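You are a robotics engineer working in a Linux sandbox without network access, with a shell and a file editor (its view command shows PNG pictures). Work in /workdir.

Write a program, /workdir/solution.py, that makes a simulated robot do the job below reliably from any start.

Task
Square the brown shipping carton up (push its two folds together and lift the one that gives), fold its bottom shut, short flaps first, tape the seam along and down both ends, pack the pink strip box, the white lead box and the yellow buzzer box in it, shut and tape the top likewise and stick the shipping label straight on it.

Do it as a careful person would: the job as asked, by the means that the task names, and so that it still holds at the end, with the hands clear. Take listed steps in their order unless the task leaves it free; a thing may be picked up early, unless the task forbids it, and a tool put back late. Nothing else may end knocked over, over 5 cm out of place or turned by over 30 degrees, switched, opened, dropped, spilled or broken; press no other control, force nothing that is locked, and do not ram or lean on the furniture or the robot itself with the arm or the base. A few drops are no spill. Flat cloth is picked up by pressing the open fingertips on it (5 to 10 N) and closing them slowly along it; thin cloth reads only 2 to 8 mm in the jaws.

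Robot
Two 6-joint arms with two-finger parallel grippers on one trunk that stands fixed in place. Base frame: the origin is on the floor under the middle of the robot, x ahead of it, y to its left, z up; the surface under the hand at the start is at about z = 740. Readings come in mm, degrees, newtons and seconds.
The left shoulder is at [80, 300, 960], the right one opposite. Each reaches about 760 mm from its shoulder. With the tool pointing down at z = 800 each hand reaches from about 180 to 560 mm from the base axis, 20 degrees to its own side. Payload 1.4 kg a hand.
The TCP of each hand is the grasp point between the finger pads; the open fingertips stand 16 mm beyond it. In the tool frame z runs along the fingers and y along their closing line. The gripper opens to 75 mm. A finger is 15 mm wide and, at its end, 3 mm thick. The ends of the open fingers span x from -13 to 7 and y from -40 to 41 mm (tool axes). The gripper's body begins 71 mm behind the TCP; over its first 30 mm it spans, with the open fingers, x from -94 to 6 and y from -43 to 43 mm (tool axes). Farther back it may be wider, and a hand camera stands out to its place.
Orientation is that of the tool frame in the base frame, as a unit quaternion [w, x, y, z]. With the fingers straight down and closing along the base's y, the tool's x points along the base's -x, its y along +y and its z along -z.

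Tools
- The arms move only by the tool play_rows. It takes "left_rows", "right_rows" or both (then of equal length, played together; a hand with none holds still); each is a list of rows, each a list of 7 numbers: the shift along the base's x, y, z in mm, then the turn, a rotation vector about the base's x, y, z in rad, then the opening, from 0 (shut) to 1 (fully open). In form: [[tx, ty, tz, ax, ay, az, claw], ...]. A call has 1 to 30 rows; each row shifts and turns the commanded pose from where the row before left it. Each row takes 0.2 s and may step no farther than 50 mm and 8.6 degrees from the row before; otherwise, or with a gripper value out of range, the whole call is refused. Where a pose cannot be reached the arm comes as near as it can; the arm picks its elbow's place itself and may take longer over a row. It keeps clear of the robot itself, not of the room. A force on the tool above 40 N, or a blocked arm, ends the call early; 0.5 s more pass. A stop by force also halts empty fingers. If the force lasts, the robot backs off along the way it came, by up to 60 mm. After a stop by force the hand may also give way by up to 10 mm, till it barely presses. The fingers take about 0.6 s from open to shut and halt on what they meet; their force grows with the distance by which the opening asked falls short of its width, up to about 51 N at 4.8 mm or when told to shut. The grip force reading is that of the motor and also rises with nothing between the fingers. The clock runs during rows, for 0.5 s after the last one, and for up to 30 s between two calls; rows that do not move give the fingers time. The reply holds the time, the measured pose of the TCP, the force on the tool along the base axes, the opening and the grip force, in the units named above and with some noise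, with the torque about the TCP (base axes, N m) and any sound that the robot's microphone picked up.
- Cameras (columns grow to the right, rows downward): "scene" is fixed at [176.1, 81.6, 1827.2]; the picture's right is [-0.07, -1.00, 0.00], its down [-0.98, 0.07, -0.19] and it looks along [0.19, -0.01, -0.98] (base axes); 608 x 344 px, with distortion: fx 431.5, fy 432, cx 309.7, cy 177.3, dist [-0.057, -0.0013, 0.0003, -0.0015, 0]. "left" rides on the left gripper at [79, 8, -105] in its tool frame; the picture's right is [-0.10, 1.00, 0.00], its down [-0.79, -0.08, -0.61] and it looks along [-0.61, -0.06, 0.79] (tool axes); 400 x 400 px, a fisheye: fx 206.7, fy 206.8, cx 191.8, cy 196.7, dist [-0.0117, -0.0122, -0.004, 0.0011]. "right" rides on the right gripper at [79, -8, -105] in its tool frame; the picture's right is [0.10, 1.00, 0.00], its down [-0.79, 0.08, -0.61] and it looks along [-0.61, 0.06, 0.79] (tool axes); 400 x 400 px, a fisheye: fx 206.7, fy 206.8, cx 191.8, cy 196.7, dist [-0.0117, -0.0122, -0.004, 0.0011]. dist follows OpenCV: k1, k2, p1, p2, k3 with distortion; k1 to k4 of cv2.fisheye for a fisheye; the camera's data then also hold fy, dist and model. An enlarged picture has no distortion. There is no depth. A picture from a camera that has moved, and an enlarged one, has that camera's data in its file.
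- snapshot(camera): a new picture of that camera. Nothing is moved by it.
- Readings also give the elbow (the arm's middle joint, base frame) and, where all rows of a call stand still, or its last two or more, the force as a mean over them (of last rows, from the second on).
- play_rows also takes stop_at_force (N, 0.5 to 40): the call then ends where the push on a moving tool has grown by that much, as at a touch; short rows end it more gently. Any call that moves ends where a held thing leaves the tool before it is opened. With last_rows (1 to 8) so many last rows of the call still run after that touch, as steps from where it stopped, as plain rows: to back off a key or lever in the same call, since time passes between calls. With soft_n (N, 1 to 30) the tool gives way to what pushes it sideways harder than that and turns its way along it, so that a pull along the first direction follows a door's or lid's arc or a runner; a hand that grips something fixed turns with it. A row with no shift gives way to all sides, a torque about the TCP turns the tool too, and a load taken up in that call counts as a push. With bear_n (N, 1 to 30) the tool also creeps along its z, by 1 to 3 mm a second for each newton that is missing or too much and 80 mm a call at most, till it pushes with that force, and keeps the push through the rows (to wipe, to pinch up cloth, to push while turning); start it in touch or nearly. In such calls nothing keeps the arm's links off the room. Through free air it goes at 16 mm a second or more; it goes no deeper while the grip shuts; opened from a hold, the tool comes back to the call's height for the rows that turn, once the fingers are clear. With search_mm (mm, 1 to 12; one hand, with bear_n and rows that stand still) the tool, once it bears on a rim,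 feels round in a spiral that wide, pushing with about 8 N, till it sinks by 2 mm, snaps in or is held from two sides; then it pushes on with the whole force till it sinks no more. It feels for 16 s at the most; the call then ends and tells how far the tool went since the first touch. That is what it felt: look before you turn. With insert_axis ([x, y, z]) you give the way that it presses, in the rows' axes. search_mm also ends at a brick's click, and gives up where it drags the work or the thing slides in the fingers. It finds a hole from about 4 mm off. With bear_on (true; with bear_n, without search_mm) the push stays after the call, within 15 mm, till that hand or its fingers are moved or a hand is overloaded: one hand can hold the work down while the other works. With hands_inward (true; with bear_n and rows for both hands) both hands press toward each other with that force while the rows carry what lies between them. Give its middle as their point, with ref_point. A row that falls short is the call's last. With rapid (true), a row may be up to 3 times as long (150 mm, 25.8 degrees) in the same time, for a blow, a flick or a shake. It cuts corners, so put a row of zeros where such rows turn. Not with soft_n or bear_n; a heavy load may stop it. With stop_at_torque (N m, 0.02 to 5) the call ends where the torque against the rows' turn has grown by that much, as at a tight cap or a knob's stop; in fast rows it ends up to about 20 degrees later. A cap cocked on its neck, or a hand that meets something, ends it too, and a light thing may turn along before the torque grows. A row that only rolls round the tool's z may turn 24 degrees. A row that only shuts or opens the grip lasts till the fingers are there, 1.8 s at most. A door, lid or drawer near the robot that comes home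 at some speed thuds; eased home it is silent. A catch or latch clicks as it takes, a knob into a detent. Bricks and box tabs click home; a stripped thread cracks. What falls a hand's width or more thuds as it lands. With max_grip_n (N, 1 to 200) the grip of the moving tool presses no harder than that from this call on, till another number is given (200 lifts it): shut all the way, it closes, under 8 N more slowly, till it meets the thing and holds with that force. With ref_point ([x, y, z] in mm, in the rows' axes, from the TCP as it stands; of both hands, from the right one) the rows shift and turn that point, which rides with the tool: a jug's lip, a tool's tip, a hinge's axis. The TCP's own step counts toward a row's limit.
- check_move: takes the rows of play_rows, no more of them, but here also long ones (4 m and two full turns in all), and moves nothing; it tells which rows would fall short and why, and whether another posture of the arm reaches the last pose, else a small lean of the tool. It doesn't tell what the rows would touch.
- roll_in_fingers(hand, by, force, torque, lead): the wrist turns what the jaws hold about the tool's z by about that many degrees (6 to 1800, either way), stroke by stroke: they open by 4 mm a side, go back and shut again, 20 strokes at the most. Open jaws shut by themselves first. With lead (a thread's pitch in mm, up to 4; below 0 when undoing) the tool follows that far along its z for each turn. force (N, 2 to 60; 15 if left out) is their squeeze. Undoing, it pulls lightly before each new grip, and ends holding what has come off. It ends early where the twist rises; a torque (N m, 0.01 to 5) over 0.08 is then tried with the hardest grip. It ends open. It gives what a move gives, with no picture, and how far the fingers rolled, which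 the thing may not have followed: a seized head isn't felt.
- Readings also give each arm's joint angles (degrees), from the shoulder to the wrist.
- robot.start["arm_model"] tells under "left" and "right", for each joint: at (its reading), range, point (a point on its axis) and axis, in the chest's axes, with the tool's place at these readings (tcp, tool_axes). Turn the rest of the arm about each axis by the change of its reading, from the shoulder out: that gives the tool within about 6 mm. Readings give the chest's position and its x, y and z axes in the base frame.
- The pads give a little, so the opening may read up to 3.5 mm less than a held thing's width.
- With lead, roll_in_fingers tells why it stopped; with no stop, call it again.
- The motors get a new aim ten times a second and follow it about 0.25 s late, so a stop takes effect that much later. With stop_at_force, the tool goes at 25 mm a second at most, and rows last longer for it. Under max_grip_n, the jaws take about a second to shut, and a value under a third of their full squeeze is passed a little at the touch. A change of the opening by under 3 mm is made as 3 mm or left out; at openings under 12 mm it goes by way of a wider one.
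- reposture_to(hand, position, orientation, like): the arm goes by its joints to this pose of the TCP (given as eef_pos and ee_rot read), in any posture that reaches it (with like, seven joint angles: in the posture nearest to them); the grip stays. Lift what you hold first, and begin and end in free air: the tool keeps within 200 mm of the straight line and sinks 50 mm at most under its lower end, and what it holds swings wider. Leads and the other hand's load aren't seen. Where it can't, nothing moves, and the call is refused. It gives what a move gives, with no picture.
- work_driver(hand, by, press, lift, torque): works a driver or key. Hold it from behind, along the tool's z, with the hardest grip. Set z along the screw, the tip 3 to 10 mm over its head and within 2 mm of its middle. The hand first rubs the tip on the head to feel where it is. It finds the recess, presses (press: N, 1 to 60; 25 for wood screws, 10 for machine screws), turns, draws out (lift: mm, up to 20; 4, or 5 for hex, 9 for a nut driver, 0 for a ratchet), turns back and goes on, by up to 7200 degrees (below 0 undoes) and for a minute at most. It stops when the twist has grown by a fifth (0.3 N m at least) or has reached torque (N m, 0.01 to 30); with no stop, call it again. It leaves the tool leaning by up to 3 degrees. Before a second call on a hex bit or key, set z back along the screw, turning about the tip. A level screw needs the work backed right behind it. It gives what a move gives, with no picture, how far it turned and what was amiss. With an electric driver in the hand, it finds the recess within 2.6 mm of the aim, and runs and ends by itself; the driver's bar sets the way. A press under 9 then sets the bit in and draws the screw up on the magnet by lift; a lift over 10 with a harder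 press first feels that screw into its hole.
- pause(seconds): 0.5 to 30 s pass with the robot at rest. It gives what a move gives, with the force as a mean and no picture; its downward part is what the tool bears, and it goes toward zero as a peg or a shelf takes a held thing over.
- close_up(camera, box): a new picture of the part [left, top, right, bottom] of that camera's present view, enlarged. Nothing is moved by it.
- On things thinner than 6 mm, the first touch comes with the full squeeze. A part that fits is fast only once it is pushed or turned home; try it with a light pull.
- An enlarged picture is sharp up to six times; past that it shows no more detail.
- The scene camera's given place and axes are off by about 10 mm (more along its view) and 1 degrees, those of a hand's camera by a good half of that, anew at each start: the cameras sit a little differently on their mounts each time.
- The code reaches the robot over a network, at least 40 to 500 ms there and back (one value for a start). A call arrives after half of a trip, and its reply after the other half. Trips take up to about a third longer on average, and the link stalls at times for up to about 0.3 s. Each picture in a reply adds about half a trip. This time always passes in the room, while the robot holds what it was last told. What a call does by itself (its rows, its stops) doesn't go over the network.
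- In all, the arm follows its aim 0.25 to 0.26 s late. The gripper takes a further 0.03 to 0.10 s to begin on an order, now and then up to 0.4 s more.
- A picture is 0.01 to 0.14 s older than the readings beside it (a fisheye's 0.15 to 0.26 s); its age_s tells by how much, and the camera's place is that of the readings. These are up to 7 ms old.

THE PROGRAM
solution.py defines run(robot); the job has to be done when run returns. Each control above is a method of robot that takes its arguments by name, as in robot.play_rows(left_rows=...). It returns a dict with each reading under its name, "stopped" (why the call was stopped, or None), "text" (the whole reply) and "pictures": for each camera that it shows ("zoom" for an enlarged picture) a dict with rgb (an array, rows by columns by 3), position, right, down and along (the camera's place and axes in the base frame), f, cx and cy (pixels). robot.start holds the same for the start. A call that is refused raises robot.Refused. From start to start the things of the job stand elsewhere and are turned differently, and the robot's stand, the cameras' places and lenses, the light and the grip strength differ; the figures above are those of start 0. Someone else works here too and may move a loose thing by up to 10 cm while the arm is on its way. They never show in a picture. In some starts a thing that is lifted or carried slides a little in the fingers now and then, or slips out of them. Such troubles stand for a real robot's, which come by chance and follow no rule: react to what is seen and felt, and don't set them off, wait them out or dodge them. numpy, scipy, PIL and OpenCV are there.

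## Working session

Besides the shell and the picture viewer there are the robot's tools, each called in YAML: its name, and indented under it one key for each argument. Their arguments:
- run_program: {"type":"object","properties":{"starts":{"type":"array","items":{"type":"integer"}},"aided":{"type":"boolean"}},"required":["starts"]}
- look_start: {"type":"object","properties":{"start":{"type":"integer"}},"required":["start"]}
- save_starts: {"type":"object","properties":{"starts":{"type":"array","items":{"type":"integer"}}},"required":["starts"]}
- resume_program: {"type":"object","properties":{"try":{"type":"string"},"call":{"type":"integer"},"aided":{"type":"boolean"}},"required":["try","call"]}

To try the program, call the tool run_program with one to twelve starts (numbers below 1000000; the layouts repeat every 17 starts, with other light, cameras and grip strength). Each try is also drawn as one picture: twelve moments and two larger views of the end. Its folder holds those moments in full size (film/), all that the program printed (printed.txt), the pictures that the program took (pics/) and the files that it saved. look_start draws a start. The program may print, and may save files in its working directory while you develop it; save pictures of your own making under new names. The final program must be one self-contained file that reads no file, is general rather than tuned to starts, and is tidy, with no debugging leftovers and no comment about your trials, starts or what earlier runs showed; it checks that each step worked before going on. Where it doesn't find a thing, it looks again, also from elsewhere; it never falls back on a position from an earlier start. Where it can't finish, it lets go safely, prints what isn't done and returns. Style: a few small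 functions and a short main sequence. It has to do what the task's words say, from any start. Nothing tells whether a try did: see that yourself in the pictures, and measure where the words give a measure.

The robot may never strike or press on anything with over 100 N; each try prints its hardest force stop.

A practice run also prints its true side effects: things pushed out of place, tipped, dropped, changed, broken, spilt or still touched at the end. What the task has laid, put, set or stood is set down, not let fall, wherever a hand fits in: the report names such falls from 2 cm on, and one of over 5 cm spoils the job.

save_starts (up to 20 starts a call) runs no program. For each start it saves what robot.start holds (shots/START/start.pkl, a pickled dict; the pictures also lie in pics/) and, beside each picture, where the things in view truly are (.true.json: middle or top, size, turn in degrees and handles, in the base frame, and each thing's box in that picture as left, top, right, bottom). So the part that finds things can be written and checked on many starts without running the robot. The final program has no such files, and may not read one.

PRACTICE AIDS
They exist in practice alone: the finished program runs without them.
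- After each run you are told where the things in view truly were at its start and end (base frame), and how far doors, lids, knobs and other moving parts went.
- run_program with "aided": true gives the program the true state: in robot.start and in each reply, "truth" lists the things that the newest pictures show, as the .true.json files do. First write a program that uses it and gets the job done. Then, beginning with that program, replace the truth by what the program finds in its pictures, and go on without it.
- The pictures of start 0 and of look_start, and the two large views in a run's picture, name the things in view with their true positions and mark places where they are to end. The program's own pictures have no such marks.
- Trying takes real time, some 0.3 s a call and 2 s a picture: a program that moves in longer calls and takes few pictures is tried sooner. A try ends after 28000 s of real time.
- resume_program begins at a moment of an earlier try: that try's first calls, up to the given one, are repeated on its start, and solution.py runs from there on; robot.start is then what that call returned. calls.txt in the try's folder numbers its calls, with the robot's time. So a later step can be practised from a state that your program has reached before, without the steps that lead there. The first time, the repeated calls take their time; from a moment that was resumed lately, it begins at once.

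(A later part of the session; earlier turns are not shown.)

```bash
cd /workdir; cat src/rig.py src/dev.py
```

```text
from kin import *
from cam import *
from plan import *

JOINT_LAG = vec(0.3, 1.0, 0.9, 0.7, 0.9, 0.6)
JOINT_GIVE = vec(0.06, 0.085, 0.11, 0.5, 0.5, 0.5)
JOINT_SPRING = np.radians(vec(80, 80, 80, 10, 10, 10))
MOST_TRIM = vec(3.5, 3.5, 3.5, 14, 14, 8)
TIP = vec(-3, 0, 16)


def weight_torques(hand, q):
    """Rough torque (N m) of the arm's own weight about each joint."""
    T, points, directions = chain(hand, q)
    masses = vec(1.3, 0.9, 0.45, 0.35, 0.55, 0.1)
    places = np.vstack([(points[1:4] + points[2:5]) / 2, apply(T, [(-44, 0, -150), (-44, 0, -90), (70, 0, -110)])])
    first = [0, 0, 1, 2, 3, 4]
    moments = np.array([masses[k:] @ (places[k:] - points[j]) for j, k in enumerate(first)])
    return 0.00981 * (moments[:, 0] * directions[:, 1] - moments[:, 1] * directions[:, 0])


class Arm:
    """One arm: its calibration, its aim, the push it keeps up and what was last commanded."""

    def __init__(self, hand, reply):
        self.hand = hand
        self.offset, self.mount = np.zeros(6), np.eye(4)
        self.claw = min(1.0, reply[hand + '_grip_width'] / 75)
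        self.point, self.weight, self.weight_at, self.held = TIP, 0.0, np.zeros(3), ()
        self.read(reply)
        self.rest_here(reply)

    def rest_here(self, reply):
        """At the start and after a stop, the commanded pose is the measured one."""
        self.sent = read_pose(reply, self.hand)
        self.push, self.lead, self.trim = np.zeros(3), np.zeros(6), np.zeros(6)
        self.aim = self.at()

    def read(self, reply):
        self.q = read_joints(reply, self.hand)
        self.width, self.force = reply[self.hand + '_grip_width'], np.array(reply[self.hand + '_wrist_force'])

    def error(self, q):
        return self.offset + JOINT_GIVE * weight_torques(self.hand, q)

    def strain(self):
        """Degrees by which the joints trail their command beyond friction."""
        trail = joints_for(self.hand, self.sent)[0] - self.q
        return trail - np.clip(trail, -JOINT_LAG, JOINT_LAG)

    def at(self):
        """Where the tool truly is."""
        return chain(self.hand, self.q + self.error(self.q) - JOINT_GIVE * JOINT_SPRING * self.strain())[0]

    def motor_joints(self, T):
        q = joints_for(self.hand, T)[0]
        return q - self.error(q)

    def margin(self, T):
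        q, free = joints_for(self.hand, T)
        q = q - self.offset
        return min((q - JOINT_LOW).min(), (JOINT_HIGH - q).min()) + min(0.0, free + 2)

    def effort(self, q, push):
        """Extra joint angles that make the tool push with this force and bear its load."""
        T, points, directions = chain(self.hand, q)
        moments = np.cross(apply(T, self.point) - points, push) + np.cross(apply(T, self.weight_at) - points, self.weight * Z)
        return (moments * directions).sum(1) / 1000 * (1 / JOINT_SPRING + JOINT_GIVE)

    def command(self, T, push):
        """The pose to command, led a little so that joint friction does not leave the tool behind."""
        q = self.motor_joints(T)
        self.lead = np.clip(self.lead + np.clip(4 * (q - self.motor_joints(self.aim)), -1.2, 1.2), -JOINT_LAG, JOINT_LAG)
        self.aim, self.push = T, push
        return self.pose_for(q + self.lead + self.trim + self.effort(q, push))

    def pose_for(self, q):
        return chain(self.hand, np.clip(q, JOINT_LOW + 0.7, JOINT_HIGH - 0.7))[0]

    def row(self, T):
        step = np.r_[T[:3, 3] - self.sent[:3, 3], rotvec(T[:3, :3] @ self.sent[:3, :3].T), self.claw]
        self.sent = T
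        return step.tolist()


class Rig:
    def __init__(self, robot):
        self.robot, self.reply = robot, robot.start
        self.arms = {hand: Arm(hand, robot.start) for hand in SIDE}
        self.blocks = {}

    def send(self, commands, **options):
        """Play commanded poses, one a row; steps that are too long for a row are split."""
        fine = {h: [self.arms[h].sent] for h in commands}
        for goals in zip(*commands.values()):
            starts = [poses[-1] for poses in fine.values()]
            parts = int(max(max(gap(a, b) / vec(48, 8.3)) for a, b in zip(starts, goals))) + 1
            for poses, a, b in zip(fine.values(), starts, goals):
                poses += [blend(a, b, (k + 1) / parts) for k in range(parts)]
        for i in range(1, len(poses), 30):
            rows = {h + '_rows': [self.arms[h].row(T) for T in fine[h][i:i + 30]] for h in fine}
            self.reply = self.robot.play_rows(**rows, **options)
            stop = self.reply['stopped'] or ''
            for arm in self.arms.values():
                arm.read(self.reply)
            if 'left the tool' in stop:
                log('LOOSE', stop)
                done = min(i + int(re.search(r'row (\d+)', stop)[1]), len(poses) - 1)
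                rest = {h: fine[h][done:] if h in fine else [arm.sent] * (len(poses) - done) for h, arm in self.arms.items()}
                for h, arm in self.arms.items():
                    arm.sent = read_pose(self.reply, h)
                return self.send(rest, **options)
            if stop or 'out of reach' in self.reply['text']:
                log('STOP', stop or [l for l in self.reply['text'].split('\n') if 'reach' in l])
                for h in SIDE if stop else fine:
                    self.arms[h].rest_here(self.reply)
                return False
        return True

    def move(self, paths, claw=None, push=None, speed=100.0, spin=25.0, rest=0, **options):
        """Both hands pass their poses together, at mm and degrees a second at most, and build up a push."""
        size = max(len(p) if isinstance(p, list) else 1 for p in paths.values())

        def spread(first, values):
            values = [first] + (values if isinstance(values, list) else [values])
            return values + values[-1:] * (size + 1 - len(values))
        pushes = {h: spread(self.arms[h].push, (push or {}).get(h, self.arms[h].push)) for h in paths}
        paths = {h: spread(self.arms[h].aim, p) for h, p in paths.items()}
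        seconds = [max(max(*(gap(paths[h][k], paths[h][k + 1]) / vec(speed, spin)),
                           np.linalg.norm(pushes[h][k + 1] - pushes[h][k]) / 20, 1e-4) for h in paths) for k in range(size)]
        clock = np.r_[0, np.cumsum(seconds)]
        marks = np.interp(np.linspace(0, clock[-1], int(np.ceil(clock[-1] / 0.2)) + 1)[1:], clock, np.arange(size + 1))
        marks = [(min(int(m), size - 1), m - min(int(m), size - 1)) for m in list(marks) + [size] * rest]
        commands = {}
        for h, p in paths.items():
            arm, f = self.arms[h], pushes[h]
            arm.claw = (claw or {}).get(h, arm.claw)
            poses = [blend(p[k], p[k + 1], s) for k, s in marks]
            worst = min(poses, key=arm.margin)
            if arm.margin(worst) < 0:
                log('UNREACHABLE', h, worst[:3, 3], joints_for(h, worst))
            commands[h] = [arm.command(T, f[k] + s * (f[k + 1] - f[k])) for T, (k, s) in zip(poses, marks)]
        return self.send(commands, **options)

    def swing(self, goals, claw=None):
        """A move through free air, straight in the joints."""
        ends = {h: (joints_for(h, self.arms[h].aim)[0], joints_for(h, T)[0]) for h, T in goals.items()}
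        paths = {h: [chain(h, a + (b - a) * s)[0] for s in np.linspace(0, 1, 9)[1:]] for h, (a, b) in ends.items()}
        return self.move(paths, claw, speed=170, spin=32)

    def room(self, hand, skip=()):
        """A function that tells how far spheres of this arm keep from everything known."""
        other = self.arms['left' if hand == 'right' else 'right']
        others = balls(other.hand, joints_for(other.hand, other.aim)[0], other.width, other.held)
        blocks = FIXED + [b for name, b in self.blocks.items() if name not in skip]
        return lambda spheres: clearance(spheres, blocks, others)

    def travel(self, hand, goal, claw=None, speed=170, spin=35):
        """A planned move through free air."""
        arm = self.arms[hand]
        width = max(arm.width, 75 * (claw or 0))
        way, free = plan_path(joints_for(hand, arm.aim)[0], joints_for(hand, goal)[0], lambda q: balls(hand, q, width, arm.held), self.room(hand))
        if free < 0:
            log('TIGHT', hand, free, goal[:3, 3])
        return self.move({hand: [chain(hand, q)[0] for q in way]}, None if claw is None else {hand: claw}, speed=speed, spin=spin)

    def settle(self, *hands, within=2.0, tries=3):
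        """Small corrections in free air until the tools are at their aims."""
        for _ in range(tries):
            commands = {}
            for h in hands:
                arm = self.arms[h]
                if np.linalg.norm(apply(arm.at(), arm.point) - apply(arm.aim, arm.point)) > within:
                    goal = arm.motor_joints(arm.aim)
                    held = arm.trim + arm.effort(goal, arm.push)
                    miss, pull = goal - arm.q, joints_for(h, arm.sent)[0] - held - arm.q
                    way = np.sign(miss)
                    lead = way * np.clip(way * pull, 0.7 * JOINT_LAG, 3 * JOINT_LAG)
                    arm.lead = np.where(np.abs(miss) > 0.15, lead, pull - miss)
                    commands[h] = [arm.pose_for(goal + arm.lead + held)]
            if not commands:
                break
            self.send(commands)

    def firm(self, paths, push=None, bearing=None, limit=1.0, **options):
        """Like move, but after each pose the command is led by what the tools lag, except along a bearing direction."""
        for goals in zip(*paths.values()):
            if not self.move(dict(zip(paths, goals)), push=push, **options):
                return False
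            for h in paths:
                arm, free = self.arms[h], (bearing or {}).get(h, np.zeros(3))
                off = apply(arm.at(), arm.point) - apply(arm.aim, arm.point)
                miss = arm.motor_joints(shifted(arm.aim, free * (free @ off))) - arm.q
                arm.trim = np.clip(arm.trim + 0.8 * (miss - np.clip(miss, -0.3, 0.3)), -limit * MOST_TRIM, limit * MOST_TRIM)
        return True

    def relax(self, *hands):
        for h in hands:
            self.arms[h].trim = np.zeros(6)

    def grip(self, claw, **options):
        for h, opening in claw.items():
            self.arms[h].claw = opening
        return self.send({h: [self.arms[h].sent] for h in claw}, **options)

    def look(self, camera, box=None):
        if box is None:
            view = View(self.robot.snapshot(camera=camera)['pictures'][camera])
        else:
            view = View(self.robot.close_up(camera=camera, box=[int(b) for b in box])['pictures']['zoom'])
        view.camera, view.given = camera, view.T
        if camera in self.arms:
            arm = self.arms[camera]
            view.q = arm.q
            view.T = arm.at() @ inv(chain(camera, arm.q)[0]) @ view.given @ arm.mount
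        return view
import pickle, os, time
np.set_printoptions(precision=1,suppress=True,linewidth=200)
_logf=open('log.txt','w')
def log(*a): print(*a,file=_logf,flush=True)
def status(rig,tag='',hands=SIDE):
    for h in hands:
        a=rig.arms[h]; T=a.at()
        log(tag,'t%.0f'%rig.reply['time'],h[0],'at',T[:3,3],'err',T[:3,3]-a.aim[:3,3],'%.1fdeg'%gap(T,a.aim)[1],'F',a.force,'w',a.width)
SHOTS=[]
def shot(rig,tag,camera='scene',at=None,size=200):
    box=None
    if at is not None:
        v=View(rig.robot.start['pictures'][camera]) if camera=='scene' and 'scene' in rig.robot.start.get('pictures',{}) else rig.look(camera)
        c=v.project(vec(*at)); r=size*v.f[0]/np.linalg.norm(vec(*at)-v.T[:3,3]); H,W=v.rgb.shape[:2]; a=W/H
        box=[max(0,c[0]-r*a),max(0,c[1]-r),min(W,c[0]+r*a),min(H,c[1]+r)]
    v=rig.look(camera,box); cv2.imwrite('s%02d_%s.png'%(len(SHOTS),tag),v.rgb[:,:,::-1]); v.tag=tag; SHOTS.append(v)
    pickle.dump([s.__dict__ for s in SHOTS],open('shots.pkl','wb'))
    return v
def cal0(rig):
    rig.arms['left'].offset=vec(-0.5,-0.8,-0.38,-3.0,-0.65,0.13); rig.arms['right'].offset=vec(-0.5,-0.7,-0.1,2.8,0.25,0.76)
    for a in rig.arms.values(): a.aim=a.at()
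def truth(rig,cam='scene',say=True,r=None):
    r=r or rig.robot.snapshot(camera=cam); T={t['name'].replace('brown shipping carton','c').strip():t for t in r['truth']}
    if say: log('   T:',' '.join('%s=%.0f'%(''.join(w[0] for w in n.split()[1:]) if not n.startswith('c b') else 'K'+''.join(w[0] for w in n.split()[2:]),t['now']) for n,t in sorted(T.items()) if 'now' in t), {n:(t.get('centre',t.get('top')),t['yaw'],t.get('tilt')) for n,t in T.items() if n in ('c','c inside')})
    return T
def tool(p,z,x=None,y=None,point=TIP):
    R=axes(z,x=x,y=y); return pose(np.asarray(p,float)-R@point,R)
def jac(h,q,point=(0,0,0)):
    T,P,ax=chain(h,q); return np.cross(ax,apply(T,point)-P)/1000, ax
def torques(rig,h):
    a=rig.arms[h]; Jv,Jw=jac(h,a.q); tau=Jv@a.force+Jw@np.array(rig.reply[h+'_torque'])
    log('     ',h[0],'dq',a.q-joints_for(h,a.sent)[0],'tau',np.array2string(tau,precision=2))
def brief(rig,cam='scene'):
    T=truth(rig,cam,False); c=T.get('c',{}); w=[T[n]['now'] for n in ('c left wall','c right wall') if n in T]
    log('     wall',w,c.get('centre'),c.get('yaw'),c.get('tilt'),'back',T.get('c back wall',{}).get('centre')); return T
def flat_frame(T):
    t=T['c inside']; R=turn(Z,t['yaw']); return pose(vec(*t['top'][:2],740)+44.5*R[:,1],R)
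class Counted:
    """Counts calls, so that a stage can be resumed."""
    def __init__(s,robot,n=0): s.__dict__.update(_r=robot,n=n,start=robot.start,Refused=robot.Refused)
    def __getattr__(s,k):
        f=getattr(s._r,k)
        def g(**a):
            s.n+=1; return f(**a)
        return g
def save(rig,name,**extra):
    arms={h:a.__dict__ for h,a in rig.arms.items()}
    pickle.dump((rig.robot.n,arms,extra),open('ck_%s.pkl'%name,'wb')); log('CHECKPOINT',name,'call',rig.robot.n)
def begin(robot,ck=None):
    rig=Rig(Counted(robot))
    if ck is None: return rig,{}
    n,arms,extra=pickle.load(open('/workdir/runs/%s.pkl'%ck,'rb')); rig.robot.n=n
    for h in arms: rig.arms[h].__dict__.update(arms[h])
    return rig,extra
def ang(rig,tag='',cam='scene'):
    T=truth(rig,cam,False); k={'left':'l','right':'r','front':'f','back':'b'}
    s=' '.join('%s%s=%.0f'%(k[n.split()[1]],n.split()[2][0].upper(),t['now']) for n,t in sorted(T.items()) if 'now' in t and (abs(t['now'])>1) and n!='c back wall')
    c=T.get('c',{}); log('  ',tag,s,c.get('centre',''),c.get('yaw',''),c.get('tilt','')); return T
HAND_PTS=np.array([(0,40,16),(0,-40,16),(-94,43,-71),(-94,-43,-71),(0,75,-71),(0,-75,-71),(-94,43,-101),(-94,-43,-101),(100,0,-95),(100,0,-125),(-44,0,-166),(-80,0,-166)],float)
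def can(rig,h,poses):
    prev=rig.arms[h].sent; rows=[]
    for B in poses: rows.append(np.r_[B[:3,3]-prev[:3,3],rotvec(B[:3,:3]@prev[:3,:3].T),1].tolist()); prev=B
    return rig.robot.check_move(**{h+'_rows':rows})['text']
def cparts(th):
    c,s=np.cos(np.radians(th)),np.sin(np.radians(th)); P={}
    for n,p,h in (('front',(-75*c,-75*s-2),50.5),('back',(75*c,75*s+2),50.5),('left',(-110-2*s,2*c),46.5),('right',(110+2*s,-2*c),46.5)):
        P['c %s wall'%n if n!='front' else 'c']=('centre',vec(p[0],0,p[1]))
        P['c %s bottom flap'%n]=('pivot',vec(p[0],-h,p[1])); P['c %s top flap'%n]=('pivot',vec(p[0],h,p[1]))
    return P
def ctruth(rig,tag='',say=True):
    """true carton frame (centre; u, v, w), wall angle, things"""
    T={}
    for c in ('scene','left','right'):
        T.update(truth(rig,c,False))
        if sum(k.startswith('c ') for k in T)>=7: break
    th=next((T[k]['now'] if k!='c back wall' else 180-T[k]['now'] for k in ('c left wall','c right wall','c back wall') if k in T),90)
    P=cparts(th); ks=[k for k in P if k in T]; A=[P[k][1] for k in ks]; B=[vec(*T[k][P[k][0]]) for k in ks]; a,b=np.mean(A,0),np.mean(B,0)
    A=[p-a for p in A]; B=[p-b for p in B]
    for k in ks:
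        if 'flap' in k and k.split()[1] in('front','back'):
            A.append(X*60*(1 if k in('c back bottom flap','c front top flap') else -1)); B.append(60*vec(*T[k]['axis']))
    R=Rotation.align_vectors(np.array(B),np.array(A))[0].as_matrix(); K=pose(b-R@a,R)
    if say:
        s=' '.join('%s%s=%.0f'%(n.split()[1][0],n.split()[2][0].upper(),t['now']) for n,t in sorted(T.items()) if 'flap' in n and abs(t['now'])>1)
        log('  ',tag,'th=%.0f'%th,s,'| c',K[:3,3],'yaw %.1f'%np.degrees(np.arctan2(R[1,0],R[0,0])),'uz %.2f'%R[2,0],'v',np.array2string(R[:,1],precision=2),[(n,t) for n,t in T.items() if 'tape' in n and 'gun' not in n] or '')
    note(rig,K,th,T); return K,th,T
def note(rig,K,th,T):
    c,s=np.cos(np.radians(th)),np.sin(np.radians(th)); hv=128
    rig.blocks['carton']=(K,(114+75*abs(c),hv,75*s+4))
    for k,t in T.items():
        if 'box' in k or 'feeder' in k: rig.blocks[k]=(pose(t['centre'],turn(Z,t['yaw'])),vec(*t.get('size',(120,118,75)))/2)
    rig.blocks.setdefault('leaflet',(pose((760,100,900)),(130,260,170)))
```

```bash
cd /workdir; for f in sq stand fold2 e18 fold3 gun tape carry cage pack; do echo "#### $f"; cat src/$f.py; done
```

```text
#### sq
def square0(rig):
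    cal0(rig); L,R=rig.arms['left'],rig.arms['right']
    C=pose((392,86,740),turn(Z,-87)); u,v=C[:3,0],C[:3,1]
    P=lambda a,z:apply(C,(a,0,z))
    G=12
    l=lambda a,z,k=0.7:tool(P(a,z),-Z+k*u,x=-v); r=lambda a,z,k=0.58:tool(P(a,z),-Z-k*u,x=-v,point=TIP+(0,G/2+3,0))
    rig.move({'left':l(-122,60,0),'right':r(380,60)},claw={'left':0,'right':G/75})
    rig.move({'left':l(-122,3,0),'right':r(380,15)},speed=60); rig.settle('left','right')
    rig.move({'left':l(-25,0,0)},speed=30); rig.move({'left':l(-35,3,0)},speed=30)
    C=flat_frame(truth(rig)); u,v=C[:3,0],C[:3,1]
    rig.move({'left':l(-120,4),'right':r(272,12)},speed=60); rig.settle('left','right')
    rig.move({'left':l(-118,0),'right':r(268,5)},speed=30)
    rig.move({'left':l(-113,0),'right':r(258,5)},speed=30); status(rig,'touch')
    rig.move({'left':l(-113,0),'right':r(258,7)},push={'left':18*u-3*Z,'right':-18*u},speed=30)
    for th,F in ((7,18),(12,16),(18,13),(25,10),(45,7),(70,5),(86,4)):
        a=np.radians(th); k=0.58+th/90*0.3
        rig.move({'left':l(-114,0),'right':r(110+150*np.cos(a),4+150*np.sin(a),k)},push={'left':F*u-3*Z,'right':-F*(u*np.cos(a*.4)+Z*np.sin(a*.3))},speed=40)
    ang(rig,'squared'); return C
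#### stand
def stand0(rig,K,th,S,g=28,b=38,up=-50):
    L,R=rig.arms['left'],rig.arms['right']; u,v=K[:3,0],K[:3,1]
    B=K@pose(cparts(th)['c back wall'][1]); edge=apply(B,(up,-127.5,0)); far=apply(K,cparts(th)['c'][1]+(0,127.5,-2))
    gg,bb=np.radians([g,b]); f=v*np.cos(gg)-Z*np.sin(gg); n=v*np.sin(gg)+Z*np.cos(gg)
    Rt=axes(f*np.cos(bb)+u*np.sin(bb),x=-u)
    P=lambda tilt,off,deep=22:pose(apply(about(far,u,-tilt),edge)+f*deep+n*off,Rt)
    rig.move({'left':shifted(L.aim,-35*u+15*Z)},push={'left':0*Z}); rig.move({'left':shifted(L.aim,-10*u+60*Z)})
    rig.travel('left',shifted(P(0,8,-30),-25*u),60/75); rig.settle('left')
    rig.move({'left':[shifted(P(0,10,0),-12*u),P(0,22)]},speed=50); rig.settle('left'); status(rig,'under',['left']); ctruth(rig,'under')
    rig.move({'left':P(1,11)},claw={'left':26/75},speed=60); ctruth(rig,'26')
    goals={'left':[P(8,6),P(16,2),P(24,0)],'right':[shifted(R.aim,30*u+40*Z),shifted(R.aim,70*u+50*Z)]}
    if not rig.move(goals,claw={'left':0},push={'right':0*Z},speed=160): rig.move({h:p[-1] for h,p in goals.items()},claw={'left':0})
    ctruth(rig,'0'); status(rig,'shut'); shot(rig,'shut',at=(380,0,880),size=200)
    rig.move({'right':shifted(R.aim,90*u-40*v-20*Z),'left':shifted(L.aim,25*Z)}); ctruth(rig,'free')
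    A=L.aim; Bq=S@pose((up,77,77-22+8),axes((np.sin(bb),0,-np.cos(bb)),x=-X))
    rig.move({'left':[shifted(blend(A,Bq,s),Z*48*np.sin(np.pi*s)) for s in np.linspace(0,1,7)[1:]]}); rig.settle('left'); ctruth(rig,'hang'); status(rig,'hang',['left'])
def hold_back(rig,S,lift=0):
    t=lambda p:end_tool(S,1,p,40)
    rig.travel('right',t((105,77,100+lift)),50/75); rig.settle('right'); rig.move({'right':t((52,77,42+lift))},speed=60); rig.settle('right'); rig.grip({'right':0}); status(rig,'back',['right'])
#### fold2
def mouth(K,z=918):
    u=unit(K[:3,0]*(1,1,0)); u=u*np.sign(-u[1]); return pose((K[0,3],K[1,3],z),np.column_stack([u,np.cross(Z,u),Z]))
def end_tool(S,side,p,b,lean=0,finger=0):
    """Tool entering the mouth from one end, jaws across the seam, fingertips at p."""
    b=np.radians(b); R=turn(X,lean)@axes(vec(-side*np.sin(b),0,-np.cos(b)),x=vec(side,0,-1))
    return S@pose(vec(*p)-R@TIP-turn(X,lean)@Y*finger,R)
def both(f): return {h:f(-SIDE[h]) for h in SIDE}
SHORT=[(150,40,52,26,15,0),(105,40,52,26,15,4),(85,40,50,26,15,5),(70,38,44,28,15,4),(60,22,24,32,8,3),(56,8,-3,38,3,3),(60,0,-27,42,0,3)]
def short(rig,h,S):
    s=-SIDE[h]; P=[end_tool(S,s,(s*u,w,z),b,lean) for u,w,z,b,lean,f in SHORT]
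    F=[-f*(s*S[:3,0]*np.cos(a)+Z*np.sin(a)) for (*_,f),a in zip(SHORT,np.radians([0,0,10,35,65,90,105]))]
    rig.move({h:P[0]},{h:0},{h:0*Z}); rig.settle(h)
    rig.move({h:P[1:4]},push={h:F[1:4]},speed=20); ctruth(rig,'short')
    rig.move({h:P[4:]},push={h:F[4:]},speed=30); ctruth(rig,'short'); status(rig,'short',[h])
    rig.move({h:[end_tool(S,s,p,42) for p in ((s*75,0,25),(s*150,10,70))]},push={h:0*Z},speed=70); ctruth(rig,'short free')
def fork(rig,S):
    L,R=rig.arms['left'],rig.arms['right']; u=S[:3,0]; b=52
    t=lambda p:end_tool(S,1,p,b)
    rig.move({'right':[t((150,60,70)),t((125,70,45))]},{'right':50/75}); rig.settle('right')
    rig.move({'right':[t((70,72,32)),t((56,74,5))]},push={'right':[0*Z,-2*Z]},speed=50); rig.settle('right'); rig.grip({'right':12/75}); ctruth(rig,'fork')
    unpinch(rig,'left',S)
    rig.move({'left':[end_tool(S,-1,p,45) for p in ((-150,-20,70),(-65,-25,40),(-58,-25,0))]},{'left':0},{'left':[0*Z,0*Z,-2.5*Z]},speed=60); ctruth(rig,'pressed')
    P=R.aim; pivot=apply(S,(0,72,-2))
    rig.move({'right':[about(pivot,u,a)@P for a in (12,25)]},spin=12); rig.grip({'right':0})
    rig.move({'right':[about(pivot,u,a)@P for a in (42,60)]},spin=12); ctruth(rig,'roll'); status(rig,'roll',['right'])
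def back(rig,S):
    L,R=rig.arms['left'],rig.arms['right']; u=S[:3,0]; t=lambda p:end_tool(S,-1,p,30)
    rig.move({'left':[t((-70,-30,40)),t((-60,-15,65)),t((-50,27,55))]},push={'left':0*Z}); rig.settle('left')
    rig.move({'left':t((-50,25,34))},push={'left':-4*Z},speed=30); ctruth(rig,'touch'); status(rig,'touch')
    rig.grip({'right':14/75}); P=R.aim
    rig.move({'right':[shifted(P,-P[:3,2]*d+u*d*.2) for d in (30,95)],'left':[t((-50,24,28)),t((-50,22,6))]},push={'right':0*Z,'left':[-5*Z,-9*Z]},speed=40); ctruth(rig,'out'); status(rig,'out'); shot(rig,'out',at=(380,0,900),size=200)
def front(rig,S):
    L,R=rig.arms['left'],rig.arms['right']; u=S[:3,0]; t=lambda p:end_tool(S,1,p,66)
    rig.swing({'right':t((140,-77,72))},{'right':45/75}); rig.settle('right'); rig.move({'right':t((76,-77,46))},speed=60); rig.settle('right'); rig.grip({'right':0}); ctruth(rig,'pinch')
    P=R.aim; pivot=apply(S,(0,-77,0))
    rig.move({'right':[about(pivot,u,-a)@P for a in (10,20,30,40,50,58)]},push={'right':-2*Z},spin=10); ctruth(rig,'roll'); status(rig,'roll'); shot(rig,'roll',at=(380,0,900),size=200)
def press(rig,S):
    L,R=rig.arms['left'],rig.arms['right']; u=S[:3,0]; t=lambda p:end_tool(S,-1,p,30)
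    rig.move({'left':[t((-55,26,35)),t((-70,20,70))]},push={'left':0*Z}); ctruth(rig,'free')
    rig.move({'left':t((-72,0,66))},{'left':56/75}); rig.settle('left'); rig.move({'left':t((-72,0,38))},push={'left':-7*Z},speed=30); ctruth(rig,'touch'); status(rig,'touch')
    rig.grip({'right':20/75}); P=R.aim; Q=about(P[:3,3],u,14)@P
    rig.move({'right':[shifted(blend(P,Q,d/60),-P[:3,2]*d) for d in (30,60)],'left':[t((-72,0,34)),t((-72,0,28))]},push={'right':0*Z,'left':-8*Z},speed=40); ctruth(rig,'out')
    rig.move({'left':t((-72,0,7))},{'left':40/75},{'left':-12*Z},speed=30); ctruth(rig,'shut'); status(rig,'shut'); shot(rig,'shut',at=(380,0,900),size=200)
def pinch(rig,h,S,b=42):
    s=-SIDE[h]; t=lambda p:end_tool(S,s,p,b)
    rig.move({h:[t((s*150,40,80)),t((s*105,77,95))]},{h:60/75}); rig.settle(h); rig.move({h:t((s*52,77,42))},speed=60); rig.settle(h); rig.grip({h:0})
    rig.move({h:rig.arms[h].aim},push={h:-2*Z}); status(rig,'pinch',[h])
def unpinch(rig,h,S,b=42):
    s=-SIDE[h]; t=lambda p:end_tool(S,s,p,b)
    rig.grip({h:60/75}); rig.move({h:[t((s*85,77,70)),t((s*125,72,85)),t((s*160,50,80))]},push={h:0*Z})
#### e18
def run(robot):
    rig,ex=begin(robot,'047_start0/ck_held'); L,R=rig.arms['left'],rig.arms['right']; S,th=ex['S'],ex['th']
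    lt=lambda p:end_tool(S,-1,p,48,finger=38); u=S[:3,0]
    def wall(t,d=100,o=10,h=-20):
        t=np.radians(t); return (-110-d*np.cos(t)-o*np.sin(t),75-d*np.sin(t)+o*np.cos(t),h)
    rig.travel('left',lt(wall(th,o=60,h=40)),1)
    rig.move({'left':lt(wall(th,o=35))}); rig.settle('left')
    rig.move({'left':[lt(wall(t)) for t in np.linspace(th,122,12)],'right':shifted(R.aim,-9*Z)},push={'left':[3*u]*12},speed=60); ctruth(rig,'pushed')
    rig.move({'left':lt((-185,10,10))},push={'left':0*u},speed=70); ctruth(rig,'rest')
    short(rig,'left',S); save(rig,'short1',S=S)
    K,th,T=ctruth(rig,'later')
    if T['c left bottom flap']['now']<45: return
    pinch(rig,'left',S); unpinch(rig,'right',S); K,th,T=ctruth(rig,'handed'); S=mouth(K)
    short(rig,'right',S); K,th,T=ctruth(rig,'later'); S=mouth(K); save(rig,'short2',S=S)
    close_longs(rig,S); save(rig,'shut',S=S)
#### fold3
def flap_tool(S,a=0,r=54,u=88,b=69):
    """The left hand's fingers astride the far long flap, which is folded by a."""
    return about(apply(S,(0,77,0)),S[:3,0],a)@end_tool(S,-1,(-u,77,r),b)
def take_flap(rig,S):
    rig.move({'left':[flap_tool(S,0,70,155),flap_tool(S,0,62,128)]},{'left':55/75},{'left':0*Z}); rig.settle('left')
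    rig.move({'left':flap_tool(S)},speed=60); rig.settle('left'); rig.grip({'left':0}); status(rig,'pinch',['left'])
def bridge_tool(S,p,b=47,yaw=14):
    b=np.radians(b); R=turn(Z,yaw)@axes((-np.sin(b),0,-np.cos(b)),x=(-1,0,1)); return S@pose(vec(*p)-R@TIP,R)
def bridge(rig,S):
    L,R=rig.arms['left'],rig.arms['right']
    rig.travel('right',bridge_tool(S,(40,-30,100)),0); rig.move({'right':bridge_tool(S,(-50,-44,55))}); rig.settle('right')
    rig.move({'right':bridge_tool(S,(-52,-44,2))},push={'right':-4*Z},speed=40); ctruth(rig,'bridge'); status(rig,'bridge'); shot(rig,'bridge',at=(380,-30,900),size=200)
    rig.move({'left':[flap_tool(S,a) for a in (14,27,40)]},spin=14); ctruth(rig,'40'); status(rig,'40')
    rig.move({'right':[bridge_tool(S,(-40,-44,40)),bridge_tool(S,(20,-44,100))]},push={'right':0*Z})
    rig.move({'left':[flap_tool(S,a) for a in (52,62,69)]},spin=14); ctruth(rig,'76'); status(rig,'76'); save(rig,'rolled',S=S)
def arc(S,a,u=10,r=58):
    """The right hand's near fingertip on the near long flap, which is folded by a."""
    a=np.radians(a); return end_tool(S,1,(u,-77+r*np.sin(a)-5*np.cos(a)+38,r*np.cos(a)+4*np.sin(a)),34)
def front(rig,S):
    L,R=rig.arms['left'],rig.arms['right']; t=lambda *p:end_tool(S,1,p,34)
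    rig.travel('right',shifted(arc(S,-14),40*Z),1); rig.move({'right':arc(S,-14)}); rig.settle('right')
    rig.move({'right':[arc(S,a,r=55) for a in (0,15,30,45)]+[t(10,0,30)]},speed=35); rig.settle('right'); ctruth(rig,'front'); status(rig,'front')
    rig.move({'right':t(10,0,14)},{'right':60/75},{'right':-3*Z},speed=30); ctruth(rig,'cover'); status(rig,'cover')
    rig.grip({'left':16/75}); rig.move({'left':[flap_tool(S,70,58,112),flap_tool(S,70,62,150)]},speed=40); K,th,T=ctruth(rig,'out'); S=mouth(K)
    rig.move({'right':t(10,0,3)},{'right':50/75},{'right':-8*Z},speed=30); K,th,T=ctruth(rig,'shut'); status(rig,'shut'); S=mouth(K)
    l=lambda *p:end_tool(S,-1,p,34)
    rig.move({'left':[l(-150,10,70),l(-85,0,30)]},{'left':1}); rig.settle('left'); rig.move({'left':l(-85,0,3)},push={'left':-8*Z},speed=30)
    rig.move({'right':[t(20,0,30),t(80,0,70)]},push={'right':0*Z}); K,th,T=ctruth(rig,'left holds'); status(rig,'shut')
    shot(rig,'shut',at=(380,-30,900),size=200); save(rig,'shut',S=mouth(K))
#### gun
ROLLER=vec(141.5,-50.5,0)
GRIP_A=tool((-58,-17,-6),(np.sin(.44),0,-np.cos(.44)),x=-X,point=np.zeros(3))
GRIP_B=tool((-38,-17,-5),-Z,x=X,point=np.zeros(3))
GUN_BALLS=[(-135,-17,0,22),(-95,-17,0,22),(-50,-17,0,25),(36,8,0,62),(100,-30,0,36),(138,-48,0,32)]
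def carry_gun(arm,H):
    I=inv(H); arm.weight,arm.weight_at,arm.point=4.7,apply(I,(20,-5,0)),apply(I,ROLLER); arm.held=[(*apply(I,b[:3]),b[3]) for b in GUN_BALLS]
def drop_load(arm): arm.weight,arm.point,arm.held=0.0,TIP,()
def gun_at(p,s,a):
    """Gun frame with the roller's middle at p, travel s, lean a."""
    a=np.radians(a); xg=-np.cos(a)*Z+np.sin(a)*s; yg=-np.sin(a)*Z-np.cos(a)*s
    R=np.column_stack([xg,yg,np.cross(xg,yg)]); return pose(p-R@ROLLER,R)
def gunlog(rig,H,tag,cam='scene'):
    T=truth(rig,cam,False); g=T.get('red tape gun'); R=rig.arms['right']; G=R.at()@inv(H)
    log(tag,'gun',g and (g['centre'],g['yaw'],g['tilt']),'mine',G[:3,3],'roller',apply(G,ROLLER),'err',apply(R.at(),R.point)-apply(R.aim,R.point),'F',R.force,[(n,{k:v for k,v in t.items() if k not in('name','box')}) for n,t in T.items() if 'tape' in n and 'gun' not in n],[l for l in rig.reply['text'].split('\n') if 'sound' in l or 'hear' in l]); return g
def pick_gun(rig,G,H):
    R=rig.arms['right']; rig.travel('right',shifted(G@H,75*Z),0.75); rig.settle('right'); rig.move({'right':G@H},speed=60); rig.settle('right'); rig.grip({'right':0}); carry_gun(R,H)
    rig.move({'right':shifted(G@H,40*Z)},speed=50)
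def put_gun(rig,G,H):
    R=rig.arms['right']; rig.move({'right':shifted(G@H,25*Z)},speed=80); rig.settle('right'); rig.move({'right':shifted(G@H,-2*Z)},speed=30); drop_load(R); rig.move({'right':G@H}); rig.grip({'right':.75}); rig.move({'right':shifted(G@H,75*Z)})
#### tape
class Abort(Exception): pass
def need(rig,tag,least=80,face='bottom'):
    K,th,T=ctruth(rig,tag)
    if any(t['now']<least for n,t in T.items() if n in ('c front %s flap'%face,'c back %s flap'%face)): shot(rig,'abort',at=(400,-50,900),size=220); raise Abort(tag)
    return K,th,T
def natural(h,p,tilt=25,roll=0):
    out=unit((np.asarray(p,float)-arm_base(h))*(1,1,0)); a=np.radians(tilt)
    return tool(p,out*np.sin(a)-Z*np.cos(a),x=turn(out*np.sin(a)-Z*np.cos(a),roll)@(-out-Z))
def SF(c,psi,z): return pose((*c,z),turn(Z,psi-180))
def grip_b(b=15,hx=-42):
    b=np.radians(b); return tool((hx,-17,-5),(np.sin(b),0,-np.cos(b)),x=X,point=np.zeros(3))
def true_h(rig,H):
    R=rig.arms['right']; g=gunlog(rig,H,'true'); G=R.at()@inv(H); G[:3,3]=g['centre']; H=inv(G)@R.at(); carry_gun(R,H); return H
def aimed(p,az,tilt,roll=0):
    d=turn(Z,az)@vec(np.sin(np.radians(tilt)),0,-np.cos(np.radians(tilt))); return tool(p,d,x=turn(d,roll)@-Z)
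def heard(rig): return [l for l in rig.reply['text'].split('\n') if 'hear' in l]
def far_down(rig,S,a=69):
    t=lambda *p:end_tool(S,1,p,30)
    rig.travel('right',t(72,32,60),0); rig.settle('right'); rig.move({'right':t(72,32,19)},push={'right':-2*Z},speed=40); ctruth(rig,'touch')
    rig.grip({'left':16/75}); rig.move({'left':[flap_tool(S,a+1,58,112),flap_tool(S,a+1,62,150)]},speed=40); K,th,T=ctruth(rig,'out'); S=mouth(K)
    rig.move({'right':t(72,34,3)},push={'right':-6*Z},speed=30); K,th,T=ctruth(rig,'far down'); status(rig,'far down',['right']); return mouth(K)
def near_down(rig,S,u=-72,r=56):
    t=lambda *p:end_tool(S,-1,p,34)
    def arc(a):
        a=np.radians(a); return t(u,-77+r*np.sin(a)-5*np.cos(a)+38,r*np.cos(a)+4*np.sin(a))
    rig.travel('left',shifted(arc(-16),45*Z),1); rig.move({'left':arc(-16)}); rig.settle('left')
    rig.move({'left':[arc(a) for a in (0,15,30,45)]+[t(u,0,30)]},speed=40); rig.settle('left'); ctruth(rig,'near')
    rig.move({'left':t(u,0,3)},push={'left':-7*Z},speed=30); K,th,T=need(rig,'shut'); status(rig,'shut',['left']); return mouth(K)
def cover(rig,h,S):
    s=-SIDE[h]; t=lambda *p:end_tool(S,s,p,34)
    rig.travel(h,t(s*85,0,35),1); rig.settle(h); rig.move({h:t(s*85,0,3)},push={h:-6*Z},speed=30)
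def lift(rig,h,by=45): rig.move({h:shifted(rig.arms[h].aim,by*Z)},push={h:0*Z})
def swivel(rig,h,S,by):
    s=-SIDE[h]; o='left' if h=='right' else 'right'; held=inv(S)@rig.arms[o].aim
    t=lambda F,w,z:aimed(apply(F,(s*92,-s*w,z)),-75 if h=='left' else 50,35 if h=='left' else 25)
    rig.travel(h,t(S,115,30),0); rig.move({h:t(S,110,-22)}); rig.settle(h); rig.move({h:t(S,88,-22)},speed=50)
    pivot=apply(S,(-s*112,0,0)); Fs=[about(pivot,Z,k)@S for k in np.linspace(0,by,5)[1:]]
    rig.move({h:[t(F,86,-22) for F in Fs],o:[F@held if o=='left' else pose(apply(F@held,TIP)-(S@held)[:3,:3]@TIP,(S@held)[:3,:3]) for F in Fs]},push={h:[2.5*s*F[:3,1] for F in Fs]},speed=45,spin=15); F=Fs[-1]
    rig.move({h:[t(F,108,-18),t(F,112,40)]},push={h:0*Z})
    K,th,T=ctruth(rig,'swivel'); log('plan',F[:3,3],np.degrees(np.arctan2(F[1,0],F[0,0])),'holder in S',apply(inv(mouth(K)),apply(rig.arms[o].at(),TIP))); return mouth(K)
def fetch_gun(rig,G,H):
    pick_gun(rig,G,GRIP_A)
    G2=pose((375,-400,769),turn(Z,58)); rig.move({'right':[shifted(blend(G,G2,s)@GRIP_A,40*Z) for s in (.25,.5,.75,1)]}); put_gun(rig,G2,GRIP_A); g=gunlog(rig,GRIP_A,'put','right')
    G2=pose(g['centre'],turn(Z,g['yaw'])); rig.blocks['gun']=(G2,(160,70,32))
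    pick_gun(rig,G2,H); del rig.blocks['gun']; gunlog(rig,H,'B','right'); rig.move({'right':shifted(rig.arms['right'].aim,100*Z)})
def roll(rig,S,H,tag,way,n=None,F=5,**k):
    R=rig.arms['right']; u=S[:3,0]
    for uu,h,a in way:
        rig.firm({'right':[gun_at(apply(S,(uu,0,h)),-u,a)@H]},push={'right':0*Z if n is None else -F*n},bearing={} if n is None else {'right':n},**k)
        log(tag,(uu,h),'roller',apply(inv(S),apply(R.at(),R.point)),'F',S[:3,:3].T@R.force,'trim',R.trim,heard(rig))
def side_hold(S,*p): return aimed(apply(S,p),-100,55,-60)
def stroke(rig,S,H,F=5):
    L,R=rig.arms['left'],rig.arms['right']; u=S[:3,0]
    rig.move({'right':gun_at(apply(S,(140,0,-52)),-u,25)@H}); rig.settle('right')
    roll(rig,S,H,'up',[(126,-52,25),(126,-34,25),(126,-16,25)],u,F,speed=25); ctruth(rig)
    roll(rig,S,H,'corner',[(132,-4,25),(132,22,24),(112,26,23),(96,24,22),(94,20,22)],speed=40)
    roll(rig,S,H,'top',[(92,14,22),(65,14,21),(35,14,20),(5,14,18)],Z,F,speed=35); ctruth(rig); save(rig,'half',S=S,H=H)
    rig.move({'left':[shifted(L.aim,25*Z),shifted(L.aim,35*Z+70*S[:3,1]),side_hold(S,-50,135,25)]},{'left':0},push={'left':0*Z}); ctruth(rig,'left off')
    roll(rig,S,H,'end',[(-25,14,6),(-60,14,-10),(-92,14,-25)],Z,F,speed=35); ctruth(rig)
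    rig.move({'left':[side_hold(S,10,100,25),side_hold(S,40,50,25)]}); rig.move({'left':side_hold(S,40,50,0)},push={'left':-12*Z},speed=40); status(rig,'hold',['left']); save(rig,'hold',S=S,H=H)
    finish(rig,S,H,F)
def finish(rig,S,H,F=5):
    u=S[:3,0]
    roll(rig,S,H,'edge',[(-104,14,-30)],Z,F,speed=35)
    roll(rig,S,H,'corner',[(-120,22,-38),(-138,16,-48),(-138,-16,-55),(-134,-22,-55)],speed=40); ctruth(rig)
    roll(rig,S,H,'down',[(-126,-22,-55),(-126,-40,-55),(-126,-56,-55)],-u,F,speed=25); ctruth(rig); shot(rig,'down',at=(380,0,900),size=220)
    roll(rig,S,H,'tilt',[(-132,-58,-28)],-u,.6*F,spin=14); rig.relax('right'); roll(rig,S,H,'pull',[(-160,-72,-25)],speed=30); ctruth(rig)
    rig.move({'left':[side_hold(S,40,55,30),side_hold(S,-30,130,30)]},push={'left':0*Z})
#### carry
def psi_of(S): return np.degrees(np.arctan2(-S[1,0],-S[0,0]))
def clamp_tool(h,S,out=0,z=-35):
    s=-SIDE[h]; p=apply(S,(s*(116+out),0,z)); return aimed(p,90,55,105) if h=='right' else aimed(p,-75,58,30)
def level(K): S=mouth(K); S[2,3]=K[2,3]; return S
def slide(rig,S,goal,F=7,th=90):
    skew=pose(R=turn(Z,th-90)); S=S@skew; goal=goal@skew
    a,b=np.linalg.solve(np.column_stack([S[:2,0],goal[:2,0]]),goal[:2,3]-S[:2,3]); log('slide',a,b)
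    for h in SIDE: rig.travel(h,clamp_tool(h,S,35,-10),0)
    rig.move({h:clamp_tool(h,S,14) for h in SIDE}); rig.settle(*SIDE)
    rig.move({h:clamp_tool(h,S) for h in SIDE},push={h:SIDE[h]*F*S[:3,0] for h in SIDE},speed=30); ctruth(rig,'clamped')
    A,B=shifted(S,a*S[:3,0]),shifted(goal,-b*goal[:3,0]); Fs=[blend(A,B,k) for k in np.linspace(0,1,7)]+[goal]
    rig.move({h:[clamp_tool(h,G) for G in Fs] for h in SIDE},push={h:[SIDE[h]*F*G[:3,0] for G in Fs] for h in SIDE},speed=60); ctruth(rig,'slid'); status(rig,'slid')
    rig.move({h:[clamp_tool(h,goal,15),clamp_tool(h,goal,40,0)] for h in SIDE},push={h:0*Z for h in SIDE},speed=60)
    K,th,T=ctruth(rig,'free'); log('plan',goal[:3,3],psi_of(goal)-180); return mouth(K,S[2,3])
def flip_tool(h,K,ph,out=0,p=(0,0),beta=14):
    s=-SIDE[h]; b=np.radians(beta); R=turn(X,ph)@axes((-s*np.cos(b),np.sin(b),0),x=Y); return K@pose(vec(s*(114+out),*p)-R@TIP,R)
def tip_over(rig,c,to,F=10,p=(-25,8)):
    A=SF(c,90,866.5); t=lambda h,G,o=0:flip_tool(h,G,-33,o,p)
    for h in SIDE: rig.travel(h,t(h,A,30),55/75)
    rig.move({h:t(h,A,12) for h in SIDE}); rig.settle(*SIDE)
    rig.move({h:t(h,A) for h in SIDE},push={h:SIDE[h]*F*A[:3,0] for h in SIDE},speed=30); ctruth(rig,'clamped'); status(rig,'clamped')
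    B=SF(to,90,0); Ks=[]
    for a,z in ((0,882),(15,898),(30,903),(45,898),(60,880),(72,855),(80,835),(82,819)):
        G=blend(A,B,a/82); G[2,3]=z; Ks.append(G@pose(R=turn(X,-a)))
    for part in (Ks[:4],Ks[4:7],Ks[7:]):
        rig.move({h:[t(h,G) for G in part] for h in SIDE},speed=60); ctruth(rig,'tipping'); log('plan',part[-1][:3,3])
    rig.move({h:[t(h,Ks[-1],12),shifted(t(h,Ks[-1],25),20*Z)] for h in SIDE},push={h:0*Z for h in SIDE},speed=60)
    return ctruth(rig,'free')
def stand_up(rig,K,S,g=28,b=38,up=-50):
    """K: lying frame, u to the right, v away from the robot."""
    L=rig.arms['left']; u,v=K[:3,0],K[:3,1]; edge=apply(K,(up,-127.5,77)); far=apply(K,(0,52.5,-79))
    gg,bb=np.radians([g,b]); f=v*np.cos(gg)-Z*np.sin(gg); n=v*np.sin(gg)+Z*np.cos(gg); Rt=axes(f*np.cos(bb)+u*np.sin(bb),x=-u)
    P=lambda tilt,off,deep=22:pose(apply(about(far,u,-tilt),edge)+f*deep+n*off,Rt)
    rig.travel('left',shifted(P(0,8,-30),-25*u),60/75); rig.settle('left')
    rig.move({'left':[shifted(P(0,10,0),-12*u),P(0,22)]},speed=50); rig.settle('left'); status(rig,'under',['left']); ctruth(rig,'under')
    rig.move({'left':P(1,11)},claw={'left':26/75},speed=60); ctruth(rig,'26')
    rig.move({'left':[P(8,6),P(16,2),P(24,0)]},claw={'left':0},speed=160); ctruth(rig,'0'); status(rig,'shut',['left'])
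    A=L.aim; Bq=S@pose((up,77,77-22+8),axes((np.sin(bb),0,-np.cos(bb)),x=-X))
    rig.move({'left':[shifted(blend(A,Bq,s),Z*40*np.sin(np.pi*s)) for s in np.linspace(0,1,7)[1:]]}); rig.settle('left'); ctruth(rig,'hang'); status(rig,'hang',['left'])
    rig.move({'left':shifted(Bq,-10*Z)},speed=30); rig.grip({'left':.7}); rig.move({'left':shifted(Bq,-50*Bq[:3,2])}); return ctruth(rig,'stood')
#### cage
def corner_tool(h,S,out=0,depth=26,width=56):
    s=-SIDE[h]; n=unit((s,-s,0)); k=psi_of(S)-90
    az,tw=(45-.75*k,12-.5*k) if h=='left' else (20-.6*k,-8)
    d=turn(Z,az)@(-n*np.sin(.84))-Z*np.cos(.84)
    return S@tool(vec(s*114,-s*79,-depth)+n*(out-width/2+7),d,y=-turn(Z,tw)@np.cross(Z,n))
def carry(rig,S,goal,F=6):
    sq=lambda G:{h:SIDE[h]*F*unit(apply(G,(114,-79,0))-G[:3,3]) for h in SIDE}
    for h in SIDE: rig.travel(h,shifted(corner_tool(h,S,42),15*Z),56/75)
    rig.move({h:corner_tool(h,S,16) for h in SIDE}); rig.settle(*SIDE)
    rig.move({h:corner_tool(h,S) for h in SIDE},push=sq(S),speed=30); ctruth(rig,'caged'); status(rig,'caged'); shot(rig,'caged',at=(400,-50,850),size=220)
    Fs=[blend(S,goal,k) for k in np.linspace(0,1,7)[1:]]
    rig.move({h:[corner_tool(h,G) for G in Fs] for h in SIDE},push={h:[sq(G)[h] for G in Fs] for h in SIDE},speed=60); ctruth(rig,'slid'); status(rig,'slid')
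    rig.move({h:[corner_tool(h,goal,16),shifted(corner_tool(h,goal,42),15*Z)] for h in SIDE},push={h:0*Z for h in SIDE},speed=60)
    K,th,T=ctruth(rig,'free'); log('plan',goal[:3,3],psi_of(goal)-180); return mouth(K,S[2,3])
def near_flap(rig,S,U=-25):
    L,R=rig.arms['left'],rig.arms['right']
    rig.travel('right',shifted(arc(S,-14,U,58),40*Z),1); rig.move({'right':arc(S,-14,U,58)}); rig.settle('right')
    def reached():
        p=apply(inv(S),apply(R.at(),TIP))+(0,77-38,0); return np.degrees(np.arctan2(p[1]+5,p[2]))
    for a in (-3,5,13,21,28,34,38,40,40,40):
        rig.firm({'right':[arc(S,a,U,56-a/8)],'left':[L.aim]},speed=40); ctruth(rig,'a%d got %.0f'%(a,reached())); log(R.force,R.trim)
        if reached()>27: break
    R.trim*=.3
    for a in (48,58,66):
        rig.firm({'right':[arc(S,a,U,52)]},speed=40); ctruth(rig,'a%d got %.0f'%(a,reached())); log(R.force,R.trim)
#### pack
BOXES={'pink':vec(115,52,36),'white':vec(105,55,38),'yellow':vec(80,54,34)}
SLOTS={'white':(-49,30,29,10),'yellow':(57,30,-22,-18),'pink':(0,-31,0,-2)}
def box_grip(size,off,tilt,deep=19):
    g=np.radians(tilt); return tool((-off,0,size[2]/2-deep),(np.sin(g),0,-np.cos(g)),x=X)
def pack(rig,S,name):
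    L=rig.arms['left']; size=BOXES[name]; su,sw,off,tilt=SLOTS[name]; H=box_grip(size,off,tilt)
    T=truth(rig,'scene',False); T.update(truth(rig,'left',False)); key=next(k for k in T if k.startswith(name)); t=T[key]
    B=max((pose(t['centre'],turn(Z,t['yaw']+a)) for a in (0,180)),key=lambda B:min(L.margin(B@H),L.margin(shifted(B@H,80*Z)))); log(name,'margin',L.margin(B@H))
    rig.travel('left',shifted(B@H,55*Z),1); rig.move({'left':shifted(B@H,27*Z)},speed=60); rig.settle('left'); rig.move({'left':B@H},speed=40); rig.settle('left'); rig.grip({'left':0},max_grip_n=25); status(rig,'grip',['left']); rig.blocks.pop(key,None)
    L.held=[(*apply(inv(H),(x,0,0)),33) for x in np.linspace(-1,1,3)*(size[0]/2-25)]; L.weight,L.weight_at=1.5,inv(H)[:3,3]
    rig.move({'left':shifted(B@H,60*Z)}); status(rig,'lift',['left'])
    G=S@pose((su,sw,-95+size[2]/2),turn(Z,180))@H
    def up(z,w=0,g=tilt):
        T=shifted(G,z*Z-w*S[:3,1]*np.sign(sw)); return about(T[:3,3],S[:3,1],g-tilt)@T
    rig.travel('left',up(190,22,min(tilt,-6))); rig.settle('left'); status(rig,'over',['left'])
    for z,w,g in ((130,20,min(tilt,0)),(85,10,tilt),(48,0,tilt),(20,0,tilt),(-2,0,tilt)):
        rig.move({'left':up(z,w,g)},speed=70)
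        if z>0: rig.settle('left')
        status(rig,'z%d'%z,['left']); K,th,T=ctruth(rig)
    shot(rig,name,at=(380,100,850),size=180)
    L.held,L.weight=(),0; rig.move({'left':up(0)}); rig.grip({'left':(size[1]+12)/75},max_grip_n=200); rig.move({'left':[up(35),up(85,10),up(130,20,min(tilt,0)),up(170,22,min(tilt,-6))]}); T=truth(rig,'left',False); log(name,apply(inv(S),T[key]['centre']),T[key]['yaw'],T[key].get('tilt')); ctruth(rig)
```

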